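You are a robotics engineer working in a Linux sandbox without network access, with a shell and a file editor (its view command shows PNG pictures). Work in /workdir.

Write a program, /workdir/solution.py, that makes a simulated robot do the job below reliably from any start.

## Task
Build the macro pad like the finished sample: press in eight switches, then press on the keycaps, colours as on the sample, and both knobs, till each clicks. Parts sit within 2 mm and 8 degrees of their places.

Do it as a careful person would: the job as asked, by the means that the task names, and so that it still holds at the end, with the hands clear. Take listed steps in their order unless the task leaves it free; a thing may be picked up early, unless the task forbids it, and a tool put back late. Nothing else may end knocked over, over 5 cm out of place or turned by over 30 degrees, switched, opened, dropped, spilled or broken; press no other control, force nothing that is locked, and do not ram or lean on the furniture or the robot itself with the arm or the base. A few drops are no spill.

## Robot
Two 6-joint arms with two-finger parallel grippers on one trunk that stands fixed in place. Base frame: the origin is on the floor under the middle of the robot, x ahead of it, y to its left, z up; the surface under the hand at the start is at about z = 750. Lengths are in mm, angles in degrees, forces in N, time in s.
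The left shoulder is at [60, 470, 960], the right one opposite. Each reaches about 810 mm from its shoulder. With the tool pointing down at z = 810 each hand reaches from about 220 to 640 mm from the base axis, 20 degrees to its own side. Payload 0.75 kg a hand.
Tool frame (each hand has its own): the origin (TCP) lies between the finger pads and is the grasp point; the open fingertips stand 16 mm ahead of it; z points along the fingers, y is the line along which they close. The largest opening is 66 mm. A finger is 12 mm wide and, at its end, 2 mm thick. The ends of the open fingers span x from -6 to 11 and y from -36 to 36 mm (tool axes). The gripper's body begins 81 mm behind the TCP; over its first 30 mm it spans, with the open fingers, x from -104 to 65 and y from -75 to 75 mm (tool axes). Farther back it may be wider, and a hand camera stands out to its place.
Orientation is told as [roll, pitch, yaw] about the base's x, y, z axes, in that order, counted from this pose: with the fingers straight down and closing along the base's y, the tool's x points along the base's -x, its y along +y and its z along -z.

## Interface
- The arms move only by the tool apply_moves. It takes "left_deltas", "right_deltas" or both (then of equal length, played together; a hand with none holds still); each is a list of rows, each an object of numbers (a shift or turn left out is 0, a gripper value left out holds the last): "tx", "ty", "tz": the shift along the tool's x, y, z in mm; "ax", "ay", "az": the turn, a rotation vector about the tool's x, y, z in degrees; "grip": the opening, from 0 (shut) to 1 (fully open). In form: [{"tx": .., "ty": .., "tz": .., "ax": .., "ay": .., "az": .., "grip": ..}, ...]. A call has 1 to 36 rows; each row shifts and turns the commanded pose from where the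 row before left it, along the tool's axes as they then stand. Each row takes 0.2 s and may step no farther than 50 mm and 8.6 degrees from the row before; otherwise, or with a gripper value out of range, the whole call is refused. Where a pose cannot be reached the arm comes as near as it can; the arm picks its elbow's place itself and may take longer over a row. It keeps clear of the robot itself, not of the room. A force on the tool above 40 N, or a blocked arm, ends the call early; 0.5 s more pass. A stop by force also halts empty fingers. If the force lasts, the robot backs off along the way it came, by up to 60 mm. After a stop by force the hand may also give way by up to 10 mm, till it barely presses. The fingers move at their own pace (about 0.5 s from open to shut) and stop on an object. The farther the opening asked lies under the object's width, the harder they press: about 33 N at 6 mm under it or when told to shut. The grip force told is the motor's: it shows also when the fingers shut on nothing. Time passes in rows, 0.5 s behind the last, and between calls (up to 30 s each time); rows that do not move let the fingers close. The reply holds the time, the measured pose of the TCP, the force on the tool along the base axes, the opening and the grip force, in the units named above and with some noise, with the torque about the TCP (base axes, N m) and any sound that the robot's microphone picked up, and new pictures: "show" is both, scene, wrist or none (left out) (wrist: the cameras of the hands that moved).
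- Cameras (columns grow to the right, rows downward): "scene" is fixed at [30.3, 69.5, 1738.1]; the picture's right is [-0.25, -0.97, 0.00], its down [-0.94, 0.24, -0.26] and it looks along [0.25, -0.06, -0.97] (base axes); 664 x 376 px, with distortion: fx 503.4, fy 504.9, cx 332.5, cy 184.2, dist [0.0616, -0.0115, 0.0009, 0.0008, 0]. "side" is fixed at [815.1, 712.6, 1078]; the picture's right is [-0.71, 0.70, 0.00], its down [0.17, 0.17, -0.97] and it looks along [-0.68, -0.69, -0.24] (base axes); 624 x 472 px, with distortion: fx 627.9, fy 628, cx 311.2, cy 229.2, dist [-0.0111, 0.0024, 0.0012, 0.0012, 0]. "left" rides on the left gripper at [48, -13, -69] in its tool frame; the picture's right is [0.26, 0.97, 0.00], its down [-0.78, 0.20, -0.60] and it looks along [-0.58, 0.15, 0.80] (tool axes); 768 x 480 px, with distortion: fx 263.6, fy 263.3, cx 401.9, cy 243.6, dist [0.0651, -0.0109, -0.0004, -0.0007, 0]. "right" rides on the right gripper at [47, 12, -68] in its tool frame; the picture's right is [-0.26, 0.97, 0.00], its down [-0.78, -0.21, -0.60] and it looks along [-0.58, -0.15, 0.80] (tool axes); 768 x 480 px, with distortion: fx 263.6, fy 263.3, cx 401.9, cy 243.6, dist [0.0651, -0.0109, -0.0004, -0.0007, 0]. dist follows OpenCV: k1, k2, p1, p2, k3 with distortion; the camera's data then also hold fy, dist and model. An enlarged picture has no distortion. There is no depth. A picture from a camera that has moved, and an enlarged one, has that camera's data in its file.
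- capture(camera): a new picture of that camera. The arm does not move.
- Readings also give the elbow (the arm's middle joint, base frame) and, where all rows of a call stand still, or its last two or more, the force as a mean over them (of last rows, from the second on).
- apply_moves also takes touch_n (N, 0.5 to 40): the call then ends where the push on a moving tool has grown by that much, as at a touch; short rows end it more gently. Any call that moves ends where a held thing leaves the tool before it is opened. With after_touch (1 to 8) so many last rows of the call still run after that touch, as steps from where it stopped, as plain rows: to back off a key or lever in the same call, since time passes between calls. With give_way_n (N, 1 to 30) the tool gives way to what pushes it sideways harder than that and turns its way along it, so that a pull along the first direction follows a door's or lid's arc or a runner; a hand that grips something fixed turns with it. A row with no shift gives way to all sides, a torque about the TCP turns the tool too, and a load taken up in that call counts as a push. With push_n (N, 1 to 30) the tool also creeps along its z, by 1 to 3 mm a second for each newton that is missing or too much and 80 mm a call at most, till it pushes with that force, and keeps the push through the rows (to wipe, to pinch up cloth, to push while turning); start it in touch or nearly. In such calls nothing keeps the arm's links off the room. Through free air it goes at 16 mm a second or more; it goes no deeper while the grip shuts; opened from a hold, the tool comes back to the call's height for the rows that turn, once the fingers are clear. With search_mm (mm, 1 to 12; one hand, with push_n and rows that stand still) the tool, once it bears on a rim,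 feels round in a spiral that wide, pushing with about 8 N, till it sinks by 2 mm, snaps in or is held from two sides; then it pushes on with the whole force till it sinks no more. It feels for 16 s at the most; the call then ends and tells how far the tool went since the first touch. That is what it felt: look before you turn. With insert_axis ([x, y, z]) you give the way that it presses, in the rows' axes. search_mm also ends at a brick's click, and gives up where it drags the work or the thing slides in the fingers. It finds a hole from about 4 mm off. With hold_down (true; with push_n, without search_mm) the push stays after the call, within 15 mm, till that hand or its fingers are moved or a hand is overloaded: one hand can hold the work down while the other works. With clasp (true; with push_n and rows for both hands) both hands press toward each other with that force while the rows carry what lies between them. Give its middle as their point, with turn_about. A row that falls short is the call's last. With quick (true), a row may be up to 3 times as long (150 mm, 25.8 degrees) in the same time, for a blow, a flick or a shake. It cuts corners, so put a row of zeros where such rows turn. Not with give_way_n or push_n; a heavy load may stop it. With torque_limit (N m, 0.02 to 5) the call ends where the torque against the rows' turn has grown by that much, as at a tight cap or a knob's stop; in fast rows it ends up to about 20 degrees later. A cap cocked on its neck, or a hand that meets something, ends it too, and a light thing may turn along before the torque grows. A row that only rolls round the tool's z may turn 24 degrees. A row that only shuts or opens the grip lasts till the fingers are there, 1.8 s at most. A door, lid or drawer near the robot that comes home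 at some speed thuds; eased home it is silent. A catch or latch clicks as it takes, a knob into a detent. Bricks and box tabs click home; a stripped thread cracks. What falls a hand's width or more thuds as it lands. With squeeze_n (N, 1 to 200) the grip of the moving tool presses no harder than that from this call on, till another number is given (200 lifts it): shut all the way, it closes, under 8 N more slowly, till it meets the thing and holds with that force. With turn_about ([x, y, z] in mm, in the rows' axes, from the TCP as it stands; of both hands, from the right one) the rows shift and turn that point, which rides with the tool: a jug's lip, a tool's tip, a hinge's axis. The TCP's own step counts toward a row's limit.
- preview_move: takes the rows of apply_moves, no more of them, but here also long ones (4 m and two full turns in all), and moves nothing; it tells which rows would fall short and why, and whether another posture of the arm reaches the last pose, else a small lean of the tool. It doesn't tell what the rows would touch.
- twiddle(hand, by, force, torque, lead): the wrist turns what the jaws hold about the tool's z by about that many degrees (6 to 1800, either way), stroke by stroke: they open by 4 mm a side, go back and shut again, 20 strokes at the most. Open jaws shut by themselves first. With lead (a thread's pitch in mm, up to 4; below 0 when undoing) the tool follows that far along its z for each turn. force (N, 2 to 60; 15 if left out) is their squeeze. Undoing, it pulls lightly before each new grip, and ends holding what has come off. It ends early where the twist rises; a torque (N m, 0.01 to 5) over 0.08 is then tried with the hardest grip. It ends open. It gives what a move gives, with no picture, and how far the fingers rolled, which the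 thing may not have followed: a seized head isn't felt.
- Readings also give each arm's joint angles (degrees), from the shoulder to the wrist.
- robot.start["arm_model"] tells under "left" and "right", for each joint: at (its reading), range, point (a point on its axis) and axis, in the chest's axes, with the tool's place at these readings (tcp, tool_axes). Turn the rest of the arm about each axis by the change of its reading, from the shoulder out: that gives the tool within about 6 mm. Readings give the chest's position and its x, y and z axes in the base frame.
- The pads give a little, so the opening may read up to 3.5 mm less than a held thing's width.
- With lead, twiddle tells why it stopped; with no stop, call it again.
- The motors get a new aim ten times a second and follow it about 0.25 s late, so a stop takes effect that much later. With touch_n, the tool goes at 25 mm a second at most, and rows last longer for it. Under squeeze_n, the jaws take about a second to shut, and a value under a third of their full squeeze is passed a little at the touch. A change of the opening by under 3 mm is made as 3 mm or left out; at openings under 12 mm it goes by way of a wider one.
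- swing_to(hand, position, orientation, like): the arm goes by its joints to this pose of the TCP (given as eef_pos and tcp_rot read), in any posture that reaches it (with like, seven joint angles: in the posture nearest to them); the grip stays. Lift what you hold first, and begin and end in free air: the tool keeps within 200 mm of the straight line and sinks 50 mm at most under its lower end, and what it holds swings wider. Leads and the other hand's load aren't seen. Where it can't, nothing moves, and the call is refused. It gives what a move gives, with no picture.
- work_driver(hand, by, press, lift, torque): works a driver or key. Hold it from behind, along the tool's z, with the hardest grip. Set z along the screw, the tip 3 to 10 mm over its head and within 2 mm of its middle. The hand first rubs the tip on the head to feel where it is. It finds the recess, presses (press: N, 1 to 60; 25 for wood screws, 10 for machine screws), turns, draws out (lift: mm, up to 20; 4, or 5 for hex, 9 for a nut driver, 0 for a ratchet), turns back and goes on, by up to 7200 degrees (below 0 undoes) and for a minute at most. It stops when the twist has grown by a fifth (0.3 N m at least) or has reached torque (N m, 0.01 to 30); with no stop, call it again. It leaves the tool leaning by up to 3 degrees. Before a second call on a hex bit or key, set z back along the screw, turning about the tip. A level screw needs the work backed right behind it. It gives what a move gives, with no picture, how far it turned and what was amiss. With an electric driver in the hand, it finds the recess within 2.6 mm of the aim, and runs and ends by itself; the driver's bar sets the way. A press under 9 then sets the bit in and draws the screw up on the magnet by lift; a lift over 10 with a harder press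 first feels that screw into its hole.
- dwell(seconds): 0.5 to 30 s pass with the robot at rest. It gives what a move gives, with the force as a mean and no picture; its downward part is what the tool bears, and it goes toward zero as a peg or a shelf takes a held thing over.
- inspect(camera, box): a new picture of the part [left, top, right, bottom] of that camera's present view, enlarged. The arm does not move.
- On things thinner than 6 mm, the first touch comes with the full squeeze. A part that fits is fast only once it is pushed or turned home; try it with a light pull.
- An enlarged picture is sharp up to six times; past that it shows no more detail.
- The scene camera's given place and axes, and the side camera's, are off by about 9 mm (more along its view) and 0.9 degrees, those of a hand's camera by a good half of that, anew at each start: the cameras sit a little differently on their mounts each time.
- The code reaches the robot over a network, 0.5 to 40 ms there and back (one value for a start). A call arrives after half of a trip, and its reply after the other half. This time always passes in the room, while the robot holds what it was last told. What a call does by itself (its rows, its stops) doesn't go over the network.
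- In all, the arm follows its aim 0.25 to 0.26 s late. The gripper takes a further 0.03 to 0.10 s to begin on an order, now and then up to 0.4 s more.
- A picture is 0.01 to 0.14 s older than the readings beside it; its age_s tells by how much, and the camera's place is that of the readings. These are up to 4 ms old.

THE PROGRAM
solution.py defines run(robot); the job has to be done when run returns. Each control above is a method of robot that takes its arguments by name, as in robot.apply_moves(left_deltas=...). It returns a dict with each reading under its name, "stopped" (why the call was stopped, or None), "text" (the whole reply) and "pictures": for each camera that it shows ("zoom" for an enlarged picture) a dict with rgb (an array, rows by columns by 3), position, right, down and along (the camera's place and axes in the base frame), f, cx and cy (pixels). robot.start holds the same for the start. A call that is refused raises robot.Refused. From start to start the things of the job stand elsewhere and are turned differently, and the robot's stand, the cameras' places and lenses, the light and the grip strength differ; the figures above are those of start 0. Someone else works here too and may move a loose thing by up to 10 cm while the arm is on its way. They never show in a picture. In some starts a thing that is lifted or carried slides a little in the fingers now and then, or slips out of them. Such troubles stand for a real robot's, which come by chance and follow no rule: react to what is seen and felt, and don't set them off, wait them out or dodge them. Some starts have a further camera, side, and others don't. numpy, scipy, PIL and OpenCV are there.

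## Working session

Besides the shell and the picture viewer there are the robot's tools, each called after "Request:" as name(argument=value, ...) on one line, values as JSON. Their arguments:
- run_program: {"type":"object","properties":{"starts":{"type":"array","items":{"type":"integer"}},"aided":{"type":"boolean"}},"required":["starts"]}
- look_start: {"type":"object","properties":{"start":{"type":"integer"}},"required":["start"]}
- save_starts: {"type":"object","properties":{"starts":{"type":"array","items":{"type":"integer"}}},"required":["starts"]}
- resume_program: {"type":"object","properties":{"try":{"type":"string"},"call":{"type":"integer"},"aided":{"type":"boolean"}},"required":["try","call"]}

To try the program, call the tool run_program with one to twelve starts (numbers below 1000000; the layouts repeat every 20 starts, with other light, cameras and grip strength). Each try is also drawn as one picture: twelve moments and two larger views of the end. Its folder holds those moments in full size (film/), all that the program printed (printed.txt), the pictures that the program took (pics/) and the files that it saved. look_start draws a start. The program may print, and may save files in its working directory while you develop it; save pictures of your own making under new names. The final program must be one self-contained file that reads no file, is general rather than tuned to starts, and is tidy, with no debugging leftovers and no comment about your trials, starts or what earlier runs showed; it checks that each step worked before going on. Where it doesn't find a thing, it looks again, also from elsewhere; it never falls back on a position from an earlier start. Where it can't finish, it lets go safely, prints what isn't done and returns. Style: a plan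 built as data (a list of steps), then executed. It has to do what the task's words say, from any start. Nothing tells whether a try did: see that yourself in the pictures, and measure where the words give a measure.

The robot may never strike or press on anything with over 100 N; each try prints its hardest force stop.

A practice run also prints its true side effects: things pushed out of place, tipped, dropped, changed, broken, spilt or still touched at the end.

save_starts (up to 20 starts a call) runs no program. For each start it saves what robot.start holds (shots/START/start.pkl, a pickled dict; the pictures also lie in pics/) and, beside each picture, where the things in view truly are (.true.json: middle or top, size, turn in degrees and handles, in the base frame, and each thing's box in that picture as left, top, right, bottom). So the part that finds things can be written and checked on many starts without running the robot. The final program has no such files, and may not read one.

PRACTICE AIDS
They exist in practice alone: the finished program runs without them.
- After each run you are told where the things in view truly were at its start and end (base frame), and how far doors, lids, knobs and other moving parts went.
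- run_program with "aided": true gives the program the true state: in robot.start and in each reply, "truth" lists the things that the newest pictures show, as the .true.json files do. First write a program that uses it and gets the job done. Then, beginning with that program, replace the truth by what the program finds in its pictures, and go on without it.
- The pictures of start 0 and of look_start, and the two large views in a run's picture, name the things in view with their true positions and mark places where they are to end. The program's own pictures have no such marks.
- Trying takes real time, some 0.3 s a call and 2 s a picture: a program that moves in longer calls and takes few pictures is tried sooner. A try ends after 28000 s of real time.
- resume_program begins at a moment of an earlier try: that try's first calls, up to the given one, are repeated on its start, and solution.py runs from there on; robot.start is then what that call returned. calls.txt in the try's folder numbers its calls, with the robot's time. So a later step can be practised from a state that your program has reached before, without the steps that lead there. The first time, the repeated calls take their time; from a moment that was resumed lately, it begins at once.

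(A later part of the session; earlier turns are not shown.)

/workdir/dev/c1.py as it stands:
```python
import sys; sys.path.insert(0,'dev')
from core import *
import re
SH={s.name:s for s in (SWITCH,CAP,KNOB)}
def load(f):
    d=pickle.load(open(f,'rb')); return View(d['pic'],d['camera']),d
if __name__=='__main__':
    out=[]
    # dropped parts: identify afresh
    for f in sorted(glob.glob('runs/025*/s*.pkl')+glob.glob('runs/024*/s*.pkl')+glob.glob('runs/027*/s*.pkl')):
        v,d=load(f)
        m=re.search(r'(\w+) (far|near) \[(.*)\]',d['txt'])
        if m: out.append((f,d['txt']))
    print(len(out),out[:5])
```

```bash
cd /workdir; grep -n "DROPPING\|RECOVER\|^press home\|^PICK\|^PUT\|!!\|CAPPED" runs/034_start13/log.txt | cut -c1-200 | head -150
```

```text
54:PICK switch [276.6  96.1 752.5] yaw 87 tilt 0 by left lean 0 yaw -93 strain 0.0 t 105.8 call 114
77:   !! 141.0 ['heard: snap'] None [432.  91. 796.]
79:PICK switch [379.1 140.2 748.6] yaw -21 tilt 0 by left lean 0 yaw -21 strain 0.9 t 142.6 call 147
86:DROPPING switch 2 [407. 104. 831.]
87:   !! 156.8 ['heard: thud'] None [407. 104. 831.]
88:press home switch 2: dropped on purpose
89:RECOVER t 156.8 call 158 [(array([406., 104., 831.]), 0.0), (array([ 269., -469., 1005.]), 66.0)]
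139:PICK switch [552.9 275.3 753.7] yaw -1 tilt 0 by left lean 0 yaw 89 strain 1.0 t 236.8 call 206
161:   !! 296.0 ['heard: snap'] None [432.  79. 797.]
163:PICK switch [461.5 171.6 753.8] yaw 33 tilt 0 by left lean -8 yaw 33 strain 1.5 t 297.5 call 246
185:   !! 350.9 ['heard: snap'] None [434.  55. 797.]
187:PICK switch [415.8 370.4 751.8] yaw 16 tilt 0 by left lean 8 yaw 16 strain 3.6 t 352.5 call 287
214:   !! 401.2 ['heard: snap'] None [436.  43. 796.]
216:PICK switch [345.9 384.8 752.6] yaw 81 tilt 0 by left lean 8 yaw 81 strain 2.3 t 402.9 call 329
223:DROPPING switch 5 [397. 342. 828.]
224:press home switch 5: dropped on purpose
225:RECOVER t 418.6 call 342 [(array([395., 343., 827.]), 0.0), (array([ 269., -469., 1005.]), 66.0)]
251:PICK switch [325.  331.5 752.5] yaw -2 tilt 0 by left lean 8 yaw -2 strain 2.1 t 461.1 call 375
278:   !! 508.8 ['heard: snap'] None [484. 102. 796.]
280:PICK switch [574.1 195.5 752.8] yaw -27 tilt 0 by left lean -15 yaw -27 strain 5.5 t 510.5 call 417
302:   !! 551.3 ['heard: snap'] None [486.  77. 798.]
305:PICK switch [388.5 418.6 760.2] yaw -47 tilt 103 by left lean 34 yaw -137 strain 11.5 t 556.3 call 453
316:PUT [411. 363. 774.] lean 42 part [413.7 367.  759.6] yaw 151 tilt 28 t 581.2
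337:PICK switch [405.6 364.1 752.8] yaw 62 tilt 0 by left lean 15 yaw 62 strain 7.2 t 629.2 call 500
344:DROPPING switch 7 [497. 144. 829.]
345:press home switch 7: dropped on purpose
346:RECOVER t 649.3 call 516 [(array([497., 146., 821.]), 0.0), (array([ 269., -469., 1005.]), 66.0)]
400:PICK switch [474.3 166.6 760.2] yaw 104 tilt 103 by left lean 0 yaw 14 strain 40.0 t 753.7 call 565
407:PUT [439. 164. 772.] lean 0 part [429.1 164.3 762.9] yaw 90 tilt 102 t 766.0
474:PICK switch [425.3 167.9 760.3] yaw 90 tilt 103 by left lean 0 yaw 0 strain 40.1 t 899.3 call 627
481:PUT [484. 170. 772.] lean 0 part [475.8 169.9 764.4] yaw 90 tilt 102 t 912.3
540:PICK switch [474.6 172.4 760.6] yaw 90 tilt 103 by left lean 0 yaw -0 strain 40.1 t 1008.9 call 685
547:PUT [353. 284. 772.] lean 0 part [345.  284.3 764.1] yaw 90 tilt 102 t 1020.6
566:PICK switch [341.2 287.6 759.9] yaw 90 tilt 103 by left lean 34 yaw -0 strain 11.5 t 1054.6 call 720
576:PUT [407. 359. 774.] lean 42 part [409.3 364.  757.6] yaw 150 tilt 26 t 1072.6
598:PICK switch [407.1 364.1 752.3] yaw 59 tilt 0 by left lean 15 yaw 59 strain 7.2 t 1121.1 call 764
622:   !! 1159.3 ['heard: snap'] None [488.  66. 796.]
1004:press home switch 8: no part was found for switch 8
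1005:RECOVER t 1919.2 call 1170 [(array([ 270.,  468., 1004.]), 66.0), (array([ 268., -470., 1005.]), 66.0)]
1420:press home switch 8: no part was found for switch 8
1421:RECOVER t 2713.7 call 1595 [(array([647., 237., 857.]), 66.0), (array([ 269., -471., 1004.]), 66.0)]
1808:press home switch 8: no part was found for switch 8
1809:RECOVER t 3413.1 call 1981 [(array([ 270.,  470., 1004.]), 66.0), (array([ 613., -104.,  864.]), 65.9)]
1864:CAPPED
```

```bash
cd /workdir; grep -n "DROPPING\|RECOVER\|^press home\|^PICK\|^PUT\|thud\|CAPPED" runs/034_start7/log.txt | cut -c1-200 | head -80; echo; grep -n "DROPPING\|RECOVER\|^press home\|^PICK\|^PUT\|thud\|CAPPED" runs/034_start2/log.txt | cut -c1-200 | head -120
```

```text
86:PICK switch [320.9  40.7 751.8] yaw 59 tilt 0 by left lean 0 yaw -121 strain 0.0 t 218.6 call 197
112:PICK switch [425.3 118.2 752.9] yaw -3 tilt 0 by left lean 0 yaw -93 strain 0.0 t 264.6 call 233
122:DROPPING switch 2 [404.  88. 829.]
123:press home switch 2: dropped on purpose
124:RECOVER t 283.0 call 251 [(array([404.,  89., 827.]), 0.0), (array([ 269., -470., 1003.]), 65.7)]
191:PICK switch [463.8 197.  753.1] yaw 42 tilt 0 by left lean 0 yaw 42 strain 0.0 t 384.2 call 303
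216:PICK switch [294.7 375.5 752.3] yaw 48 tilt 0 by left lean 0 yaw 48 strain 0.0 t 450.3 call 337
242:PICK switch [496.3 273.9 753.3] yaw 7 tilt 0 by left lean 0 yaw 7 strain 0.2 t 487.0 call 370
266:PICK switch [234.5  59.5 753. ] yaw 45 tilt 0 by left lean 8 yaw -45 strain 3.2 t 521.4 call 401
273:DROPPING switch 5 [281.  52. 829.]
274:press home switch 5: dropped on purpose
275:RECOVER t 537.2 call 415 [(array([281.,  51., 828.]), 0.0), (array([ 269., -470., 1003.]), 65.7)]
304:PICK switch [484.8  19.7 750.9] yaw 42 tilt 0 by left lean -15 yaw -48 strain 6.2 t 579.1 call 445
306:press home switch 5: the switch isn't where it was seen
307:RECOVER t 587.7 call 447 [(array([485.,  21., 799.]), 29.7), (array([ 269., -470., 1003.]), 65.7)]
318:PICK switch [467.7  73.2 751.6] yaw 43 tilt 0 by left lean 8 yaw 43 strain 5.8 t 597.6 call 465
343:PICK switch [494.1 -19.6 751.3] yaw 60 tilt 0 by right lean -15 yaw 60 strain 5.8 t 643.1 call 500
350:PUT [302.  19. 771.] lean 15 part [303.2  17.9 750.1] yaw 149 tilt 0 t 653.7
352:PICK switch [301.4  15.1 750.5] yaw 149 tilt 0 by left lean 0 yaw -121 strain 0.2 t 663.9 call 514
375:PICK switch [243.1  54.1 759.7] yaw 74 tilt 103 by left lean 34 yaw -16 strain 11.6 t 717.3 call 553
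382:PUT [264. 109. 774.] lean 42 part [261.6 105.  756.6] yaw -30 tilt 27 t 730.8
387:PICK switch [261.9 111.  751.3] yaw 60 tilt 0 by left lean -8 yaw -120 strain 1.4 t 747.0 call 575
394:DROPPING switch 7 [377.  49. 830.]
395:press home switch 7: dropped on purpose
396:RECOVER t 768.1 call 591 [(array([377.,  49., 828.]), 0.0), (array([ 267., -470., 1005.]), 65.9)]
467:PICK switch [406.8 162.2 765.9] yaw 162 tilt 98 by left lean 34 yaw 72 strain 12.2 t 863.9 call 645
474:PUT [458. 239. 774.] lean 42 part [458.2 234.4 758.3] yaw -13 tilt 22 t 877.0
510:PICK switch [456.  239.8 751.9] yaw -1 tilt 0 by left lean -8 yaw -91 strain 1.3 t 944.3 call 693
999:press home switch 8: no part was found for switch 8
1000:RECOVER t 1898.8 call 1189 [(array([591., 203., 857.]), 65.8), (array([ 271., -470., 1003.]), 65.9)]
1476:press home switch 8: no part was found for switch 8
1477:RECOVER t 2832.8 call 1676 [(array([ 272.,  470., 1002.]), 65.8), (array([ 587., -144.,  856.]), 65.9)]
1836:CAPPED

54:PICK switch [279.8 116.  752.4] yaw -2 tilt 0 by left lean 0 yaw 178 strain 0.0 t 108.9 call 113
79:PICK switch [319.2 161.9 752.3] yaw 14 tilt 0 by left lean 0 yaw -166 strain 0.0 t 158.7 call 150
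86:DROPPING switch 2 [358. 140. 831.]
87:press home switch 2: dropped on purpose
88:RECOVER t 177.5 call 164 [(array([358., 140., 830.]), 0.0), (array([ 270., -470., 1003.]), 66.0)]
153:PICK switch [454.1 416.4 752.6] yaw 54 tilt 0 by left lean 0 yaw 54 strain 0.0 t 320.6 call 218
171:press home switch 2: the part doesn't sit in switch 2
172:RECOVER t 350.5 call 242 [(array([379., 135., 816.]), 20.5), (array([ 270., -470., 1003.]), 66.0)]
265:PICK switch [250.2 155.7 752.2] yaw -0 tilt 0 by left lean 0 yaw 180 strain 0.0 t 518.0 call 314
277:press home switch 2: something is in the left hand's way
278:RECOVER t 568.1 call 333 [(array([382., 128., 797.]), 14.8), (array([ 270., -470., 1003.]), 66.0)]
280:PUT [249. 156. 768.] lean 1 part [250.5 156.  749.8] yaw 180 tilt 0 t 570.5
294:PICK switch [380.6 134.5 769.6] yaw 19 tilt 13 by left lean 8 yaw -71 strain 53.1 t 599.5 call 362
302:PUT [503. 139. 773.] lean 8 part [500.1 137.5 754.8] yaw 150 tilt 13 t 610.7
307:PICK switch [498.3 139.2 752.8] yaw 60 tilt 0 by left lean 0 yaw -120 strain 0.0 t 624.9 call 382
335:PICK switch [494.3 408.  755.1] yaw 2 tilt 0 by left lean 0 yaw 2 strain 0.0 t 669.8 call 421
360:PICK switch [512.2 359.  751.7] yaw 25 tilt 0 by left lean 0 yaw 25 strain 0.0 t 713.1 call 456
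384:PICK switch [338.8 455.9 754.2] yaw -14 tilt 0 by left lean 0 yaw -14 strain 0.0 t 756.1 call 490
391:DROPPING switch 5 [420. 349. 829.]
392:press home switch 5: dropped on purpose
393:RECOVER t 772.8 call 504 [(array([420., 349., 829.]), 0.0), (array([ 270., -470., 1003.]), 66.0)]
401:PICK switch [239.7  90.2 752.3] yaw 40 tilt 0 by left lean 8 yaw 40 strain 1.5 t 782.9 call 520
432:PICK switch [247.9 160.6 749. ] yaw 179 tilt 0 by left lean 0 yaw 179 strain 0.0 t 828.0 call 560
457:PICK switch [227.7 202.6 759.6] yaw 89 tilt 103 by left lean 34 yaw -1 strain 11.6 t 881.9 call 599
464:PUT [339. 223. 774.] lean 42 part [335.7 217.  758. ] yaw -30 tilt 27 t 896.2
469:PICK switch [334.4 222.1 751.4] yaw 58 tilt 0 by left lean 0 yaw 58 strain 0.0 t 912.0 call 620
476:DROPPING switch 7 [399. 160. 829.]
477:press home switch 7: dropped on purpose
478:RECOVER t 928.0 call 633 [(array([400., 159., 829.]), 0.0), (array([ 270., -470., 1003.]), 66.0)]
514:PICK switch [427.1  82.2 778.6] yaw -22 tilt 102 by right lean 34 yaw -112 strain 12.5 t 990.8 call 670
522:PUT [316. 103. 774.] lean 42 part [316.  107.6 757.3] yaw 180 tilt 26 t 1009.3
528:PICK switch [317.5 108.9 751.5] yaw 0 tilt 0 by left lean 0 yaw 0 strain 0.0 t 1030.9 call 695
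558:PICK switch [413.1 444.2 759.9] yaw -169 tilt 103 by left lean 34 yaw 101 strain 11.5 t 1090.4 call 745
560:press home switch 8: the switch isn't where it was seen
561:RECOVER t 1095.1 call 747 [(array([413., 458., 801.]), 29.9), (array([ 268., -469., 1003.]), 66.0)]
570:PICK switch [412.8 444.1 760.2] yaw -169 tilt 103 by left lean 34 yaw 101 strain 11.4 t 1113.2 call 766
580:PUT [485. 321. 774.] lean 42 part [485.  317.1 758.9] yaw -1 tilt 27 t 1137.5
585:PICK switch [481.9 325.5 752.1] yaw -3 tilt 0 by left lean 0 yaw -3 strain 0.0 t 1153.9 call 795
609:PICK cap [269.8 -87.8 754.3] yaw 71 tilt 0 by left lean 8 yaw 71 strain 2.8 t 1193.5 call 829
629:PICK cap [482.4 249.3 750.6] yaw 48 tilt 0 by left lean 0 yaw -132 strain 0.0 t 1227.8 call 858
636:DROPPING cap 2 [403. 153. 829.]
637:press home cap 2: dropped on purpose
638:RECOVER t 1257.0 call 877 [(array([402., 153., 828.]), 0.0), (array([ 268., -469., 1003.]), 66.0)]
661:PICK cap [402.5 159.2 769.7] yaw -5 tilt 0 by left lean 0 yaw -5 strain 0.0 t 1276.3 call 902
678:PICK cap [250.7  -1.3 755.7] yaw 29 tilt 0 by left lean 0 yaw -151 strain 0.0 t 1309.1 call 927
696:PICK cap [ 343.8 -200.3  749.4] yaw 46 tilt 0 by right lean 0 yaw 46 strain 0.0 t 1341.9 call 953
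703:PUT [292.  -5. 768.] lean 0 part [294.8  -5.9 751.5] yaw 150 tilt 1 t 1358.3
705:PICK cap [293.9  -7.9 754.7] yaw 150 tilt 0 by left lean 0 yaw -120 strain 0.0 t 1368.8 call 971
715:DROPPING cap 4 [360.  62. 828.]
716:press home cap 4: dropped on purpose
717:RECOVER t 1395.4 call 990 [(array([360.,  62., 827.]), 0.0), (array([ 267., -470., 1005.]), 66.0)]
727:PICK cap [ 261.5 -200.9  750.6] yaw 55 tilt 0 by right lean 0 yaw 55 strain 0.0 t 1413.8 call 1010
734:PUT [291.  -3. 768.] lean 0 part [294.2  -4.1 750.2] yaw 150 tilt 1 t 1429.0
736:PICK cap [293.9  -4.5 755.6] yaw 150 tilt 0 by left lean 0 yaw -120 strain 0.0 t 1438.9 call 1027
755:PICK cap [316.8  83.3 762.1] yaw 75 tilt 180 by left lean 34 yaw -105 strain 11.8 t 1485.0 call 1060
762:PUT [263. 111. 773.] lean 42 part [259.4 109.2 764.3] yaw 30 tilt 103 t 1500.3
768:PICK cap [260.1 111.8 760.8] yaw -59 tilt 101 by left lean 0 yaw -149 strain 40.1 t 1519.1 call 1083
775:PUT [270. 168. 772.] lean 0 part [266.1 168.1 762.7] yaw 90 tilt 100 t 1537.9
781:PICK cap [261.9 172.4 760.6] yaw 91 tilt 100 by left lean 34 yaw 1 strain 11.1 t 1554.0 call 1108
788:PUT [340. 222. 773.] lean 42 part [337.6 217.3 761. ] yaw -31 tilt 23 t 1567.9
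793:PICK cap [339.  220.5 750.2] yaw 43 tilt 0 by left lean 0 yaw 43 strain 0.0 t 1583.7 call 1129
810:PICK cap [306.8  69.6 751.4] yaw -13 tilt 0 by left lean 0 yaw -13 strain 0.0 t 1609.4 call 1151
828:PICK cap [ 386.9 -140.5  750.8] yaw 44 tilt 0 by right lean 0 yaw -46 strain 0.0 t 1656.6 call 1184
835:PUT [292.  -4. 768.] lean 0 part [295.2  -5.2 750.3] yaw 150 tilt 0 t 1668.3
837:PICK cap [295.7  -6.5 754.2] yaw 150 tilt 0 by left lean 0 yaw -120 strain 0.0 t 1681.4 call 1199
845:DROPPING cap 7 [345.  28. 826.]
846:press home cap 7: dropped on purpose
847:RECOVER t 1708.2 call 1217 [(array([346.,  27., 826.]), 0.0), (array([ 269., -469., 1004.]), 66.0)]
855:PICK cap [331.5 111.  750.2] yaw 6 tilt 0 by left lean 0 yaw 6 strain 0.0 t 1717.9 call 1233
871:PICK cap [246.3 255.4 748.9] yaw 68 tilt 0 by left lean 0 yaw 158 strain 1.6 t 1746.2 call 1257
891:PICK knob [258.  365.1 749.1] yaw 2 tilt 0 by left lean 0 yaw 62 strain 0.0 t 1794.0 call 1291
898:DROPPING knob 1 [331. 283. 827.]
899:press home knob 1: dropped on purpose
900:RECOVER t 1810.3 call 1304 [(array([328., 284., 824.]), 0.0), (array([ 269., -469., 1004.]), 66.0)]
908:PICK knob [584.2 211.3 750.6] yaw -0 tilt 0 by left lean -8 yaw -30 strain 1.3 t 1820.8 call 1319
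945:PICK knob [302.8 249.4 766.3] yaw 6 tilt 180 by left lean 34 yaw 96 strain 11.6 t 1883.7 call 1375
955:PUT [265. 216. 774.] lean 42 part [265.5 216.5 766.6] yaw 109 tilt 105 t 1907.6
961:PICK knob [269.3 222.  758.8] yaw -61 tilt 86 by left lean 0 yaw -151 strain 40.0 t 1931.1 call 1405
968:PUT [268. 292. 773.] lean 0 part [256.6 292.1 761.7] yaw 90 tilt 87 t 1947.5
974:PICK knob [249.  296.8 762.1] yaw 91 tilt 85 by left lean 34 yaw 1 strain 10.5 t 1965.5 call 1427
981:PUT [374. 426. 774.] lean 42 part [374.  420.9 756.4] yaw -1 tilt 9 t 1979.6
983:PICK knob [370.5 418.2 752.4] yaw -1 tilt 0 by left lean 0 yaw -1 strain 0.0 t 1990.5 call 1445
990:DROPPING knob 2 [446. 112. 827.]
991:press home knob 2: dropped on purpose
992:RECOVER t 2009.6 call 1459 [(array([445., 113., 824.]), 0.0), (array([ 269., -469., 1004.]), 66.0)]
1002:PICK knob [498.7 118.7 758.8] yaw -83 tilt 86 by left lean 34 yaw -174 strain 11.3 t 2022.5 call 1476
1009:PUT [318. 132. 774.] lean 42 part [315.4 127.5 757.7] yaw -25 tilt 11 t 2038.1
1014:PICK knob [315.7 131.5 750.1] yaw -8 tilt 0 by left lean 0 yaw -158 strain 0.0 t 2053.0 call 1496
```

```bash
cd /workdir; sed -n 122,192p runs/034_start7/log.txt | cut -c1-190; cat dev/sm2.py; ls runs/034_start7 | head -20
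```

```text
DROPPING switch 2 [404.  88. 829.]
press home switch 2: dropped on purpose
RECOVER t 283.0 call 251 [(array([404.,  89., 827.]), 0.0), (array([ 269., -470., 1003.]), 65.7)]
  snap 48 LOST PAD 
FOUND PAD [400.3  31.  768. ] yaw -90 tilt 0
  snap 49 LOST PAD 
FOUND PAD [ 409.  -144.5  768. ] yaw -90 tilt 0
scan [415. 103. 799.] 200 15 True t 288.9 loose 16
  snap 50 spots [415. 103. 760.]
  snap 51 id cap 0.42 v1.00 [415. 160. 759.] t29 at [417. 155. 759.] fl 750.0
  snap 52 id switch 0.70 v1.00 [373.  77. 764.] t0 at [373.  77. 777.] fl 768.0
  snap 53 id switch 0.70 v1.00 [373.  77. 764.] t0 at [373.  77. 777.] fl 778.0
  snap 54 id cap 0.39 v1.00 [433.  86. 775.] t2 at [436.  90. 777.] fl 768.0
  snap 55 id cap 0.38 v1.00 [429.  85. 787.] t3 at [436.  90. 777.] fl 778.0
  snap 56 id switch 0.19 v0.82 [429.  49. 769.] t76 at [442.  57. 777.] fl 768.0
  snap 57 id switch 0.14 v1.00 [432.  62. 782.] t5 at [442.  57. 777.] fl 778.0
  snap 58 id switch 0.15 v1.00 [410.  87. 772.] t4 at [414.  92. 777.] fl 768.0
  snap 59 id switch 0.15 v1.00 [409.  86. 776.] t4 at [414.  92. 777.] fl 778.0
  snap 60 id switch 0.36 v0.64 [425.  23. 785.] t147 at [423.  25. 777.] fl 768.0
  snap 61 id switch 0.38 v0.63 [422.  31. 791.] t137 at [423.  25. 777.] fl 778.0
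  snap 62 id cap 0.45 v1.00 [375.  25. 772.] t8 at [373.  24. 777.] fl 768.0
  snap 63 id switch 0.25 v1.00 [375.  28. 779.] t2 at [373.  24. 777.] fl 778.0
scan [415. 103. 799.] 300 -25 True t 291.7 loose 16
  snap 64 spots [415. 103. 760.]
  snap 65 id cap 0.50 v0.68 [504.  68. 764.] t5 at [508.  69. 759.] fl 750.0
  snap 66 id cap 0.45 v1.00 [416. 162. 754.] t30 at [417. 155. 759.] fl 750.0
  snap 67 id switch 0.36 v0.57 [406. 259. 761.] t86 at [405. 271. 759.] fl 750.0
  snap 68 id cap 0.30 v1.00 [354. 155. 759.] t10 at [347. 154. 759.] fl 750.0
  snap 69 id switch 0.66 v1.00 [373.  76. 765.] t0 at [373.  76. 777.] fl 768.0
  snap 70 id switch 0.66 v1.00 [373.  76. 766.] t0 at [373.  76. 777.] fl 778.0
  snap 71 id cap 0.42 v1.00 [432.  82. 781.] t13 at [437.  88. 777.] fl 768.0
  snap 72 id cap 0.42 v1.00 [430.  81. 788.] t15 at [437.  88. 777.] fl 778.0
  snap 73 id cap 0.29 v1.00 [411.  86. 770.] t18 at [412.  90. 777.] fl 768.0
  snap 74 id cap 0.35 v1.00 [406.  82. 787.] t2 at [412.  90. 777.] fl 778.0
  snap 75 id switch 0.31 v1.00 [430.  57. 765.] t81 at [441.  61. 777.] fl 768.0
  snap 76 id cap 0.34 v1.00 [431.  60. 785.] t15 at [441.  61. 777.] fl 778.0
scan [475. 103. 799.] 300 50 True t 322.9 loose 16
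  snap 77 spots [475. 103. 760.]
  snap 78 id cap 0.35 v1.00 [510.  69. 760.] t30 at [514.  68. 759.] fl 750.0
  snap 79 id switch 0.11 v0.64 [413. -45. 760.] t144 at [412. -43. 759.] fl 750.0
  snap 80 id switch 0.16 v1.00 [545.   6. 750.] t4 at [547.  -4. 759.] fl 750.0
  snap 81 id cap 0.40 v1.00 [416. 161. 756.] t25 at [418. 156. 759.] fl 750.0
  snap 82 id switch 0.16 v1.00 [541. -26. 760.] t95 at [529. -39. 759.] fl 750.0
  snap 83 id switch 0.63 v1.00 [373.  77. 765.] t0 at [374.  78. 777.] fl 768.0
  snap 84 id switch 0.63 v1.00 [373.  77. 765.] t0 at [374.  78. 777.] fl 778.0
  snap 85 id cap 0.23 v0.66 [410. -38. 772.] t1 at [412. -32. 777.] fl 768.0
  snap 86 id cap 0.25 v0.66 [411. -33. 782.] t3 at [412. -32. 777.] fl 778.0
  snap 87 id cap 0.39 v1.00 [436.  86. 778.] t28 at [441.  94. 777.] fl 768.0
  snap 88 id cap 0.39 v1.00 [436.  86. 778.] t28 at [441.  94. 777.] fl 778.0
  snap 89 id switch 0.45 v1.00 [428.  79. 778.] t161 at [426.  80. 777.] fl 768.0
  snap 90 id cap 0.43 v1.00 [429.  77. 777.] t17 at [426.  80. 777.] fl 778.0
  snap 91 id cap 0.40 v1.00 [426.  24. 767.] t11 at [426.  26. 777.] fl 768.0
  snap 92 id switch 0.24 v1.00 [427.  45. 778.] t108 at [426.  26. 777.] fl 778.0
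scan [355. 103. 799.] 300 15 True t 351.6 loose 16
  snap 93 spots [355. 103. 760.]
  snap 94 id cap 0.34 v1.00 [411. 269. 759.] t21 at [408. 271. 759.] fl 750.0
  snap 95 id cap 0.34 v1.00 [416. 161. 754.] t25 at [413. 152. 759.] fl 750.0
  snap 96 id switch 0.68 v1.00 [373.  76. 765.] t0 at [372.  76. 777.] fl 768.0
  snap 97 id switch 0.68 v1.00 [373.  76. 765.] t0 at [372.  76. 777.] fl 778.0
  snap 98 id cap 0.40 v1.00 [432.  84. 774.] t21 at [435.  88. 777.] fl 768.0
  snap 99 id cap 0.41 v1.00 [428.  83. 784.] t23 at [435.  88. 777.] fl 778.0
  snap 100 id switch 0.20 v1.00 [421.  99. 773.] t94 at [410.  90. 777.] fl 768.0
  snap 101 id cap 0.31 v1.00 [402.  84. 783.] t23 at [410.  90. 777.] fl 778.0
  snap 102 id switch 0.29 v1.00 [429.  57. 766.] t73 at [439.  63. 777.] fl 768.0
  snap 103 id switch 0.35 v1.00 [428.  57. 768.] t67 at [439.  63. 777.] fl 778.0
  snap 104 id switch 0.51 v1.00 [424.  77. 777.] t153 at [420.  76. 777.] fl 768.0
  snap 105 id switch 0.44 v1.00 [424.  76. 770.] t121 at [420.  76. 777.] fl 778.0
  snap 106 id cap 0.55 v1.00 [372.  20. 761.] t0 at [369.  21. 777.] fl 768.0
  snap 107 id cap 0.55 v1.00 [370.  24. 772.] t9 at [369.  21. 777.] fl 778.0
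PICK switch [463.8 197.  753.1] yaw 42 tilt 0 by left lean 0 yaw 42 strain 0.0 t 384.2 call 303
  snap 108 confirm switch 0.78 v1.00 [464.6 196.8 749.6] yaw 42 tilt 0 moved [ 0.8 -0.2 -3.4 -0.1 -0.1  0. ] t 416.7
import sys,glob,cv2
sys.path.insert(0,'/workdir/dev')
from plot import grid
n,sc=int(sys.argv[1]),float(sys.argv[2]); ims=[]
for a in sys.argv[3:]:
    d,r=a.split(':'); d=sorted(glob.glob(f'/workdir/runs/{d}*'))[0]
    for x in r.split(','):
        for i in range(int(x.split('-')[0]),int(x.split('-')[-1])+1):
            im=cv2.imread(f'{d}/s{i:03d}.jpg')
            if im is not None: ims.append(cv2.resize(im,None,fx=sc,fy=sc,interpolation=cv2.INTER_AREA))
cv2.imwrite('/workdir/dev/o.png',grid(ims,n))
calls.txt
film
film.png
log.txt
pics
printed.txt
s001.jpg
s002.jpg
s003.jpg
s004.jpg
s005.jpg
s006.jpg
s007.jpg
s008.jpg
s009.jpg
s010.jpg
s011.jpg
s012.jpg
s013.jpg
s014.jpg
```

```bash
cd /workdir; python3 dev/sm2.py 3 0.6 034_start7:50,64,77,93,52,54,89,104,105
```

```text
(no output)
```

View /workdir/dev/o.png

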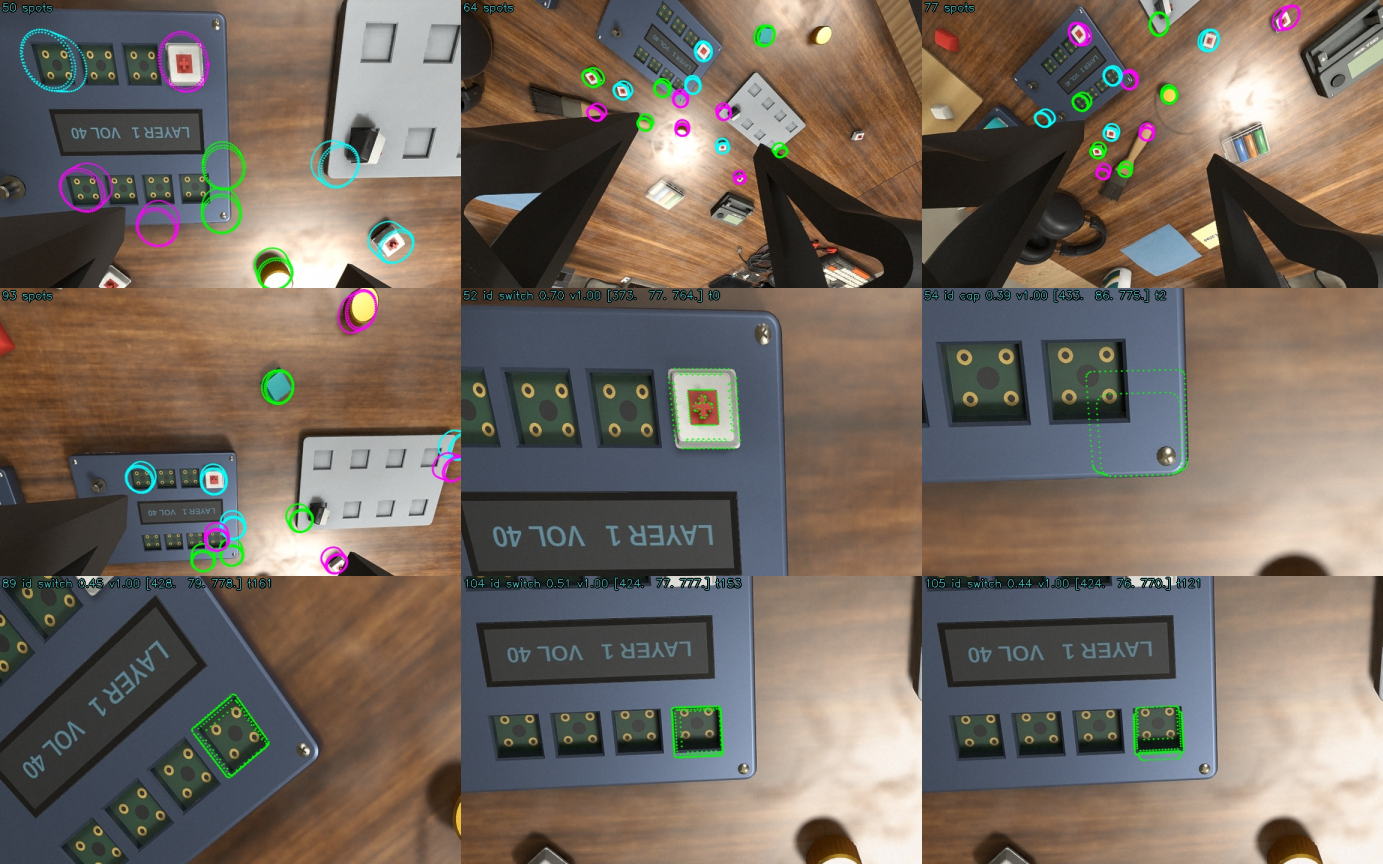

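```bash
cd /workdir; sed -n 394,470p runs/034_start7/log.txt | cut -c1-150
```

```text
DROPPING switch 7 [377.  49. 830.]
press home switch 7: dropped on purpose
RECOVER t 768.1 call 591 [(array([377.,  49., 828.]), 0.0), (array([ 267., -470., 1005.]), 65.9)]
  snap 192 LOST PAD 
FOUND PAD [399.9  31.9 768. ] yaw -90 tilt 0
  snap 193 LOST PAD 
FOUND PAD [ 408.9 -144.3  768. ] yaw -90 tilt 0
scan [329.  74. 804.] 200 15 True t 774.1 loose 11
  snap 194 spots [329.  74. 760.]
  snap 195 id switch 0.12 v1.00 [270. 173. 754.] t7 at [274. 177. 759.] fl 750.0
  snap 196 id switch 0.68 v1.00 [372.  20. 765.] t0 at [372.  20. 777.] fl 768.0
  snap 197 id switch 0.68 v1.00 [372.  20. 765.] t0 at [372.  20. 777.] fl 778.0
  snap 198 id switch 0.72 v1.00 [372.  39. 765.] t0 at [372.  39. 777.] fl 768.0
  snap 199 id switch 0.72 v1.00 [372.  39. 765.] t0 at [372.  39. 777.] fl 778.0
  snap 200 id switch 0.75 v1.00 [372.  57. 765.] t0 at [372.  58. 777.] fl 768.0
  snap 201 id switch 0.75 v1.00 [372.  57. 765.] t0 at [372.  58. 777.] fl 778.0
  snap 202 id switch 0.71 v1.00 [372.  76. 765.] t0 at [372.  75. 777.] fl 768.0
  snap 203 id switch 0.71 v1.00 [372.  76. 765.] t0 at [372.  75. 777.] fl 778.0
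scan [329.  74. 804.] 300 -25 True t 776.9 loose 11
  snap 204 spots [329.  74. 760.]
  snap 205 id cap 0.36 v1.00 [420. 163. 747.] t22 at [417. 154. 759.] fl 750.0
  snap 206 id switch 0.69 v1.00 [373.  19. 764.] t1 at [372.  19. 777.] fl 768.0
  snap 207 id switch 0.69 v1.00 [373.  19. 764.] t1 at [372.  19. 777.] fl 778.0
  snap 208 id switch 0.65 v1.00 [372.  76. 765.] t0 at [371.  75. 777.] fl 768.0
  snap 209 id switch 0.65 v1.00 [372.  76. 766.] t0 at [371.  75. 777.] fl 778.0
  snap 210 id switch 0.66 v1.00 [372.  57. 765.] t0 at [373.  57. 777.] fl 768.0
  snap 211 id switch 0.66 v1.00 [372.  57. 765.] t0 at [373.  57. 777.] fl 778.0
  snap 212 id switch 0.63 v1.00 [372.  38. 765.] t0 at [373.  38. 777.] fl 768.0
  snap 213 id switch 0.63 v1.00 [372.  38. 765.] t0 at [373.  38. 777.] fl 778.0
  snap 214 id cap 0.46 v0.67 [432. -22. 769.] t10 at [433. -25. 777.] fl 768.0
  snap 215 id cap 0.43 v0.63 [428. -21. 777.] t5 at [433. -25. 777.] fl 778.0
  snap 216 id switch 0.64 v1.00 [425.  56. 767.] t3 at [425.  56. 777.] fl 768.0
  snap 217 id switch 0.64 v1.00 [425.  56. 767.] t3 at [425.  56. 777.] fl 778.0
  snap 218 id cap 0.34 v1.00 [407.  81. 773.] t28 at [406.  85. 777.] fl 768.0
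  snap 219 id cap 0.36 v1.00 [401.  80. 783.] t10 at [406.  85. 777.] fl 778.0
  snap 220 id cap 0.61 v0.88 [417.  35. 777.] t1 at [412.  34. 777.] fl 768.0
  snap 221 id cap 0.58 v0.73 [406.  29. 797.] t8 at [412.  34. 777.] fl 778.0
  snap 222 id switch 0.63 v1.00 [425.  75. 767.] t3 at [423.  74. 777.] fl 768.0
  snap 223 id switch 0.63 v1.00 [425.  75. 767.] t3 at [423.  74. 777.] fl 778.0
  snap 224 id cap 0.52 v0.72 [426.  35. 778.] t1 at [437.  37. 777.] fl 768.0
  snap 225 id cap 0.52 v0.72 [424.  35. 781.] t1 at [437.  37. 777.] fl 778.0
scan [389.  74. 804.] 300 50 True t 784.3 loose 11
  snap 226 spots [389.  74. 760.]
  snap 227 id cap 0.41 v0.63 [384. -47. 755.] t34 at [384. -40. 759.] fl 750.0
  snap 228 id cap 0.42 v1.00 [417. 162. 750.] t23 at [416. 153. 759.] fl 750.0
  snap 229 id cap 0.14 v0.84 [334. -47. 752.] t7 at [338. -49. 759.] fl 750.0
  snap 230 id cap 0.37 v1.00 [356. 159. 755.] t23 at [347. 154. 759.] fl 750.0
  snap 231 id switch 0.69 v1.00 [373.  20. 766.] t1 at [373.  21. 777.] fl 768.0
  snap 232 id switch 0.69 v1.00 [373.  20. 766.] t1 at [373.  21. 777.] fl 778.0
  snap 233 id switch 0.59 v1.00 [373.  77. 765.] t0 at [372.  77. 777.] fl 768.0
  snap 234 id switch 0.58 v1.00 [373.  77. 766.] t0 at [372.  77. 777.] fl 778.0
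  snap 235 id switch 0.67 v1.00 [426.  58. 766.] t0 at [426.  58. 777.] fl 768.0
  snap 236 id switch 0.67 v1.00 [426.  58. 766.] t0 at [426.  58. 777.] fl 778.0
  snap 237 id switch 0.67 v1.00 [373.  39. 766.] t1 at [373.  40. 777.] fl 768.0
  snap 238 id switch 0.67 v1.00 [373.  39. 766.] t1 at [373.  40. 777.] fl 778.0
  snap 239 id switch 0.65 v1.00 [373.  58. 766.] t0 at [373.  59. 777.] fl 768.0
  snap 240 id switch 0.65 v1.00 [373.  58. 766.] t0 at [373.  59. 777.] fl 778.0
  snap 241 id switch 0.66 v1.00 [426.  77. 766.] t0 at [426.  77. 777.] fl 768.0
  snap 242 id switch 0.66 v1.00 [426.  77. 766.] t0 at [426.  77. 777.] fl 778.0
  snap 243 id switch 0.19 v1.00 [403.  88. 759.] t5 at [408.  91. 777.] fl 768.0
  snap 244 id cap 0.33 v1.00 [403.  86. 785.] t23 at [408.  91. 777.] fl 778.0
  snap 245 id switch 0.59 v1.00 [427.  19. 771.] t178 at [423.  23. 777.] fl 768.0
  snap 246 id cap 0.46 v1.00 [423.  24. 769.] t7 at [423.  23. 777.] fl 778.0
  snap 247 id cap 0.33 v1.00 [435. -15. 773.] t20 at [437. -25. 777.] fl 768.0
  snap 248 id cap 0.35 v1.00 [429.  -8. 791.] t20 at [437. -25. 777.] fl 778.0
scan [269.  74. 804.] 300 15 True t 814.1 loose 11
  snap 249 spots [269.  74. 760.]
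  snap 250 id cap 0.29 v0.59 [357. -45. 749.] t3 at [357. -44. 759.] fl 750.0
  snap 251 id cap 0.15 v0.64 [330. -26. 753.] t3 at [334. -27. 759.] fl 750.0
  snap 252 id switch 0.09 v1.00 [204. 141. 755.] t3 at [206. 149. 759.] fl 750.0
  snap 253 id cap 0.41 v1.00 [359.  82. 778.] t31 at [358.  86. 777.] fl 768.0
  snap 254 id cap 0.40 v1.00 [355.  83. 784.] t2 at [358.  86. 777.] fl 778.0
spots [(0.1, [458.0, 233.0]), (0.2, [459.0, 161.0]), (1.3, [455.0, 291.0]), (2.1, [315.0, 178.0]), (2.9, [314.0, 233.0])]
PICK switch [406.8 162.2 765.9] yaw 162 tilt 98 by left lean 34 yaw 72 strain 12.2 t 863.9 call 645
  snap 255 confirm switch 0.60 v1.00 [406.5 162.  765.9] yaw 162 tilt 98 moved [-0.3 -0.3  0.1  0.   0.1 -0.3] t 868.0
  snap 256 straddle switch 0.48 v1.00 [406.3 162.1 765.2] yaw 162 tilt 98 moved [-0.2  0.1 -0.7  0.6 -0.4 -0.1] t 870.1
     lined miss [-0.95  0.45] h 4.1 tries 0.0 stretch 428 tilt 34 lag [[-0.0, 0.1, -0.0], [-0.0, 0.0, 0.2]]
```

```bash
cd /workdir; python3 dev/sm2.py 3 0.6 034_start7:194,204,226,249,218,243,253,255,256
```

```text
(no output)
```

View /workdir/dev/o.png

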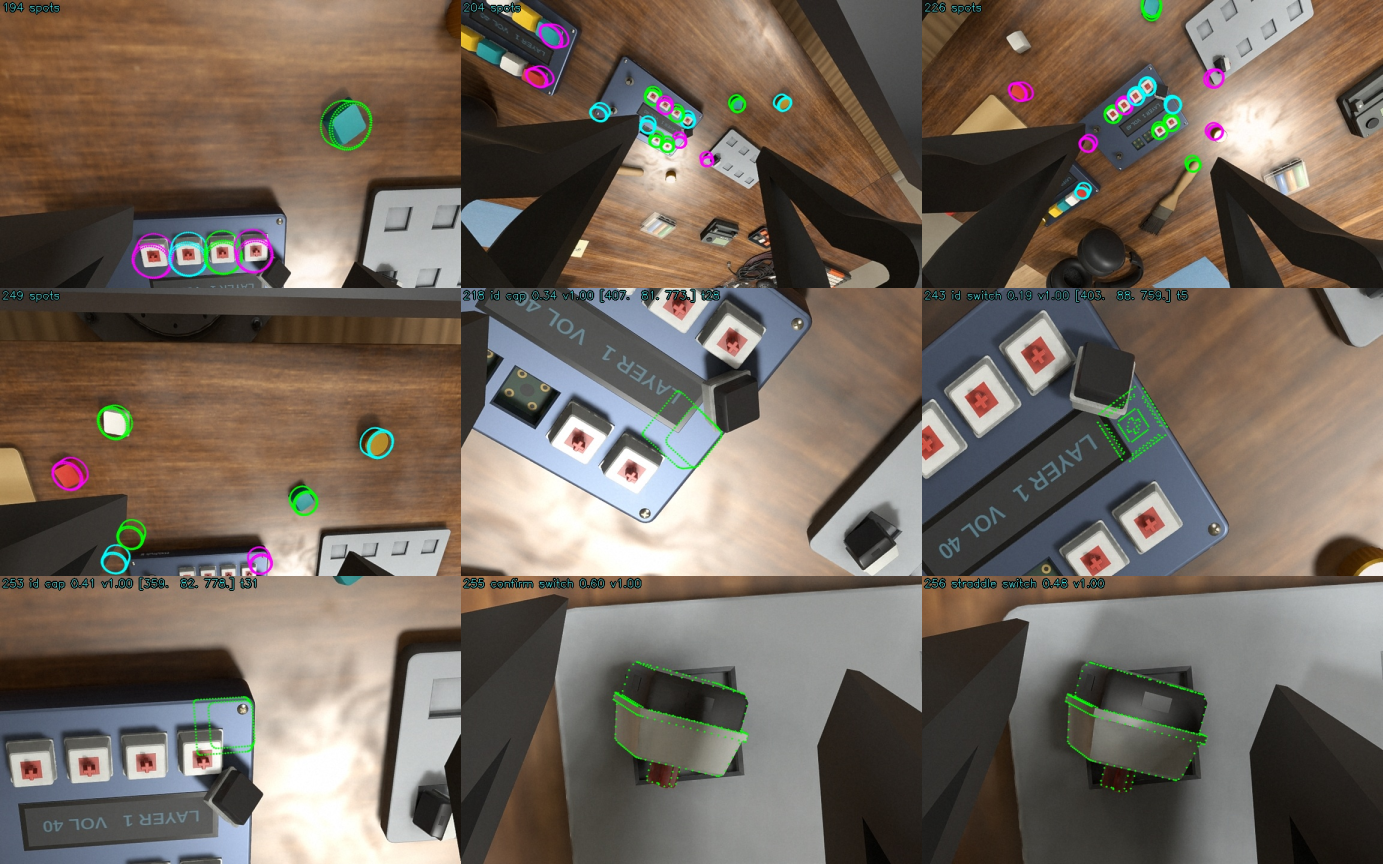

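```bash
cd /workdir; grep -n "DROPPING\|^press home\|^PICK\|^PUT\|thud\|CAPPED\|confirm\|straddle" runs/034_start0/log.txt | cut -c1-170 | sed -n 1,200p | awk 'NR>20' | head -90; cat dev/c4.py | head -40
```

```text
151:PICK switch [263.  430.8 754.3] yaw 20 tilt 0 by left lean 0 yaw 110 strain 0.0 t 271.6 call 256
152:  snap 50 confirm switch 0.72 v1.00 [264.2 433.1 748.8] yaw 20 tilt 0 moved [ 1.2  2.3 -5.5 -0.  -0.3  0.5] t 278.8
153:  snap 51 straddle switch 0.63 v1.00 [264.  433.2 749. ] yaw 20 tilt 0 moved [-0.2  0.1  0.3  0.1 -0.4 -0. ] t 280.9
156:  snap 52 straddle switch 0.63 v1.00 [264.1 433.  749. ] yaw 20 tilt 0 moved [ 0.2 -0.1  0.  -0.  -0.3 -0. ] t 284.9
160:  snap 53 straddle switch 0.63 v1.00 [264.  433.  749.1] yaw 20 tilt 0 moved [-0.1 -0.   0.1  0.1 -0.4 -0. ] t 292.9
181:PICK switch [254.7 283.  752.8] yaw 28 tilt 0 by left lean 0 yaw -152 strain 0.0 t 333.8 call 305
182:  snap 59 confirm switch 0.69 v1.00 [255.5 282.8 748.4] yaw 28 tilt 0 moved [ 0.8 -0.1 -4.4  0.2 -0.2 -0. ] t 341.8
183:  snap 60 straddle switch 0.70 v1.00 [255.3 282.6 749.1] yaw 28 tilt 0 moved [-0.1 -0.2  0.7  0.2 -0.2 -0. ] t 343.8
186:  snap 61 straddle switch 0.73 v1.00 [255.4 282.6 749.3] yaw 28 tilt 0 moved [ 0.1  0.   0.3  0.3 -0.2  0.1] t 353.1
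188:DROPPING switch 5 [332. 223. 830.]
189:press home switch 5: dropped on purpose
231:PICK switch [316.6 357.5 752.4] yaw 25 tilt 0 by left lean 0 yaw 25 strain 0.0 t 419.0 call 362
232:  snap 96 confirm switch 0.72 v1.00 [318.4 358.4 748.2] yaw 25 tilt 0 moved [ 1.7  0.9 -4.2  0.  -0.   0.2] t 430.4
233:  snap 97 straddle switch 0.67 v1.00 [317.9 358.3 749. ] yaw 25 tilt 0 moved [-0.5 -0.1  0.8  0.1 -0.1  0. ] t 432.6
236:  snap 98 straddle switch 0.63 v1.00 [317.5 358.6 748.9] yaw 25 tilt 0 moved [-0.4  0.3 -0.   0.3  0.   0.1] t 436.4
270:PICK switch [233.  379.3 750.9] yaw 21 tilt 0 by left lean 8 yaw 21 strain 1.7 t 491.8 call 420
271:  snap 110 confirm switch 0.70 v1.00 [233.1 380.  748.2] yaw 21 tilt 0 moved [ 0.1  0.7 -2.6 -0.1  0.   0. ] t 495.7
272:  snap 111 straddle switch 0.65 v1.00 [232.8 380.  748.6] yaw 22 tilt 0 moved [-0.3 -0.   0.4 -0.   0.1  0. ] t 497.9
275:  snap 112 straddle switch 0.72 v1.00 [233.1 379.6 749.4] yaw 22 tilt 0 moved [ 0.3 -0.4  0.8 -0.  -0.1  0. ] t 501.0
302:PICK switch [517.   60.6 752.8] yaw 74 tilt 0 by left lean -15 yaw -16 strain 5.3 t 545.4 call 466
303:  snap 121 confirm switch 0.71 v1.00 [517.4  59.6 750.1] yaw 74 tilt 0 moved [ 0.3 -1.  -2.7 -0.2  0.1 -0. ] t 549.5
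304:  snap 122 straddle switch 0.67 v1.00 [517.5  59.8 750.2] yaw 74 tilt 0 moved [ 0.1  0.2  0.1 -0.1 -0.   0. ] t 551.6
307:  snap 123 straddle switch 0.67 v1.00 [517.7  59.9 750.7] yaw 74 tilt 0 moved [ 0.2  0.1  0.4 -0.1 -0.2  0. ] t 556.6
310:  snap 124 straddle switch 0.68 v1.00 [517.6  59.7 750.2] yaw 74 tilt 0 moved [-0.  -0.3 -0.4 -0.2 -0.1 -0. ] t 562.5
312:DROPPING switch 7 [480.  92. 830.]
313:press home switch 7: dropped on purpose
399:PICK switch [488.3  89.9 760.9] yaw -130 tilt 103 by left lean 0 yaw -40 strain 72.3 t 705.6 call 558
400:  snap 202 confirm switch 0.67 v1.00 [489.3  90.1 758.3] yaw -130 tilt 103 moved [ 1.   0.2 -2.6  0.1  0.   0.2] t 708.1
401:  snap 203 straddle switch 0.59 v1.00 [489.7  89.8 757.9] yaw -130 tilt 102 moved [ 0.4 -0.3 -0.4  0.   0.3 -0.1] t 710.3
404:  snap 204 straddle switch 0.59 v1.00 [490.4  91.1 758.5] yaw -130 tilt 102 moved [ 0.7  1.3  0.6 -0.2  0.1 -0. ] t 727.2
407:  snap 205 straddle switch 0.55 v1.00 [490.3  91.1 758.1] yaw -130 tilt 102 moved [-0.1  0.1 -0.4 -0.   0.1 -0.1] t 732.5
409:PUT [465. 245. 772.] lean 0 part [465.7 244.7 764.5] yaw -90 tilt 103 t 736.0
468:PICK switch [461.7 242.1 751.5] yaw -88 tilt 107 by left lean 34 yaw -178 strain 14.6 t 823.8 call 635
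469:  snap 255 confirm switch 0.31 v1.00 [459.9 240.  749.9] yaw -89 tilt 104 moved [-1.8 -2.1 -1.6 -2.   2.8 -0.5] t 830.0
470:press home switch 7: the switch isn't where it was seen
906:PICK switch [459.8 240.6 757.7] yaw -89 tilt 103 by left lean 34 yaw -179 strain 12.2 t 1640.5 call 1068
907:  snap 635 confirm switch 0.36 v1.00 [459.5 241.3 757.1] yaw -89 tilt 102 moved [-0.3  0.7 -0.6 -0.6  0.2  0. ] t 1646.5
908:press home switch 7: the switch isn't where it was seen
967:PICK switch [463.4 242.7 747.9] yaw -89 tilt 107 by left lean 0 yaw 1 strain 40.1 t 1739.9 call 1125
968:  snap 686 confirm switch 0.47 v1.00 [462.1 242.1 756. ] yaw -88 tilt 112 moved [-1.3 -0.6  8.   2.  -4.5  0.8] t 1741.9
969:  snap 687 straddle switch 0.47 v1.00 [462.6 242.3 757.4] yaw -87 tilt 116 moved [ 0.5  0.2  1.4  0.8 -4.2  0.4] t 1744.3
972:  snap 688 straddle switch 0.42 v1.00 [462.6 242.5 757.9] yaw -86 tilt 117 moved [ 0.   0.1  0.5  1.2 -1.5  0.7] t 1749.0
974:PUT [490. 222. 772.] lean 0 part [492.1 221.4 763.7] yaw -89 tilt 118 t 1752.5
1028:PICK switch [483.1 224.3 760.5] yaw -92 tilt 103 by left lean -42 yaw -2 strain 23.5 t 1845.8 call 1184
1029:  snap 736 confirm switch 0.40 v1.00 [484.6 225.3 759. ] yaw -92 tilt 103 moved [ 1.5  1.  -1.5  0.2  0.   0. ] t 1849.7
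1030:press home switch 7: the switch isn't where it was seen
1085:PICK switch [487.3 225.7 750.2] yaw -91 tilt 107 by left lean -42 yaw -1 strain 27.7 t 1935.7 call 1240
1086:  snap 783 confirm switch 0.34 v1.00 [487.1 225.8 755.9] yaw -91 tilt 107 moved [-0.2  0.1  5.7 -1.5  0.2 -0.2] t 1939.5
1087:press home switch 7: the switch isn't where it was seen
1147:PICK switch [486.6 225.5 751.8] yaw -91 tilt 107 by left lean -42 yaw -1 strain 27.2 t 2031.6 call 1299
1148:  snap 835 confirm switch 0.35 v1.00 [487.  225.7 755.9] yaw -91 tilt 107 moved [ 0.4  0.2  4.1 -1.8 -0.2 -0.4] t 2035.5
1149:press home switch 7: the switch isn't where it was seen
1206:PICK switch [487.1 225.9 749.9] yaw -91 tilt 107 by left lean -42 yaw -1 strain 27.8 t 2116.7 call 1356
1207:  snap 884 confirm switch 0.33 v1.00 [487.1 225.7 756.1] yaw -91 tilt 107 moved [ 0.  -0.2  6.2 -1.5  0.3 -0.5] t 2120.5
1208:press home switch 7: the switch isn't where it was seen
1265:PICK switch [483.5 224.4 760. ] yaw -92 tilt 103 by left lean 0 yaw -2 strain 40.1 t 2202.0 call 1413
1266:  snap 933 confirm switch 0.45 v1.00 [484.1 224.8 758.1] yaw -91 tilt 103 moved [ 0.6  0.4 -1.9 -0.5  0.3  0.1] t 2204.2
1267:  snap 934 straddle switch 0.39 v1.00 [484.2 224.7 758.8] yaw -92 tilt 103 moved [ 0.1 -0.2  0.7 -0.2 -0.  -0. ] t 2206.2
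1270:  snap 935 straddle switch 0.39 v1.00 [483.8 225.  758.7] yaw -91 tilt 103 moved [-0.4  0.4 -0.1  0.1  0.   0. ] t 2209.4
1272:PUT [462. 326. 772.] lean 0 part [464.1 325.7 764.2] yaw -90 tilt 103 t 2212.7
1660:PICK switch [460.9 327.2 761. ] yaw -90 tilt 103 by left lean -42 yaw -0 strain 26.7 t 2982.7 call 1822
1661:  snap 1271 confirm switch 0.39 v1.00 [461.4 328.1 758. ] yaw -90 tilt 102 moved [ 0.4  0.9 -3.   0.3  0.4  0.2] t 2987.0
1662:press home switch 7: the switch isn't where it was seen
1935:CAPPED
import sys; sys.path.insert(0,'dev')
from c1 import *
ids=pickle.load(open('dev/ids.pkl','rb')); R=[]
for f,n,T,sc,vis in ids:
    if stands(T): continue
    v,d=load(f); sh=SH[n]; p=min(.2,discord(v,sh,T)); R.append((sc-p,sc,p,f,n,T,v))
R=sorted(R,key=lambda r:-r[0])[:70]; ims=[]
for s,sc,p,f,n,T,v in R:
    im=show(v,[(SH[n],T)],z=3.5/v.scale(T[:3,3]),crop=70,txt=f'{s:.2f} p{p:.2f}'); ims.append(cv2.resize(im,(140,140)))
cv2.imwrite('dev/o.png',np.vstack([np.hstack(ims[i:i+10]) for i in range(0,len(ims),10)]))
```

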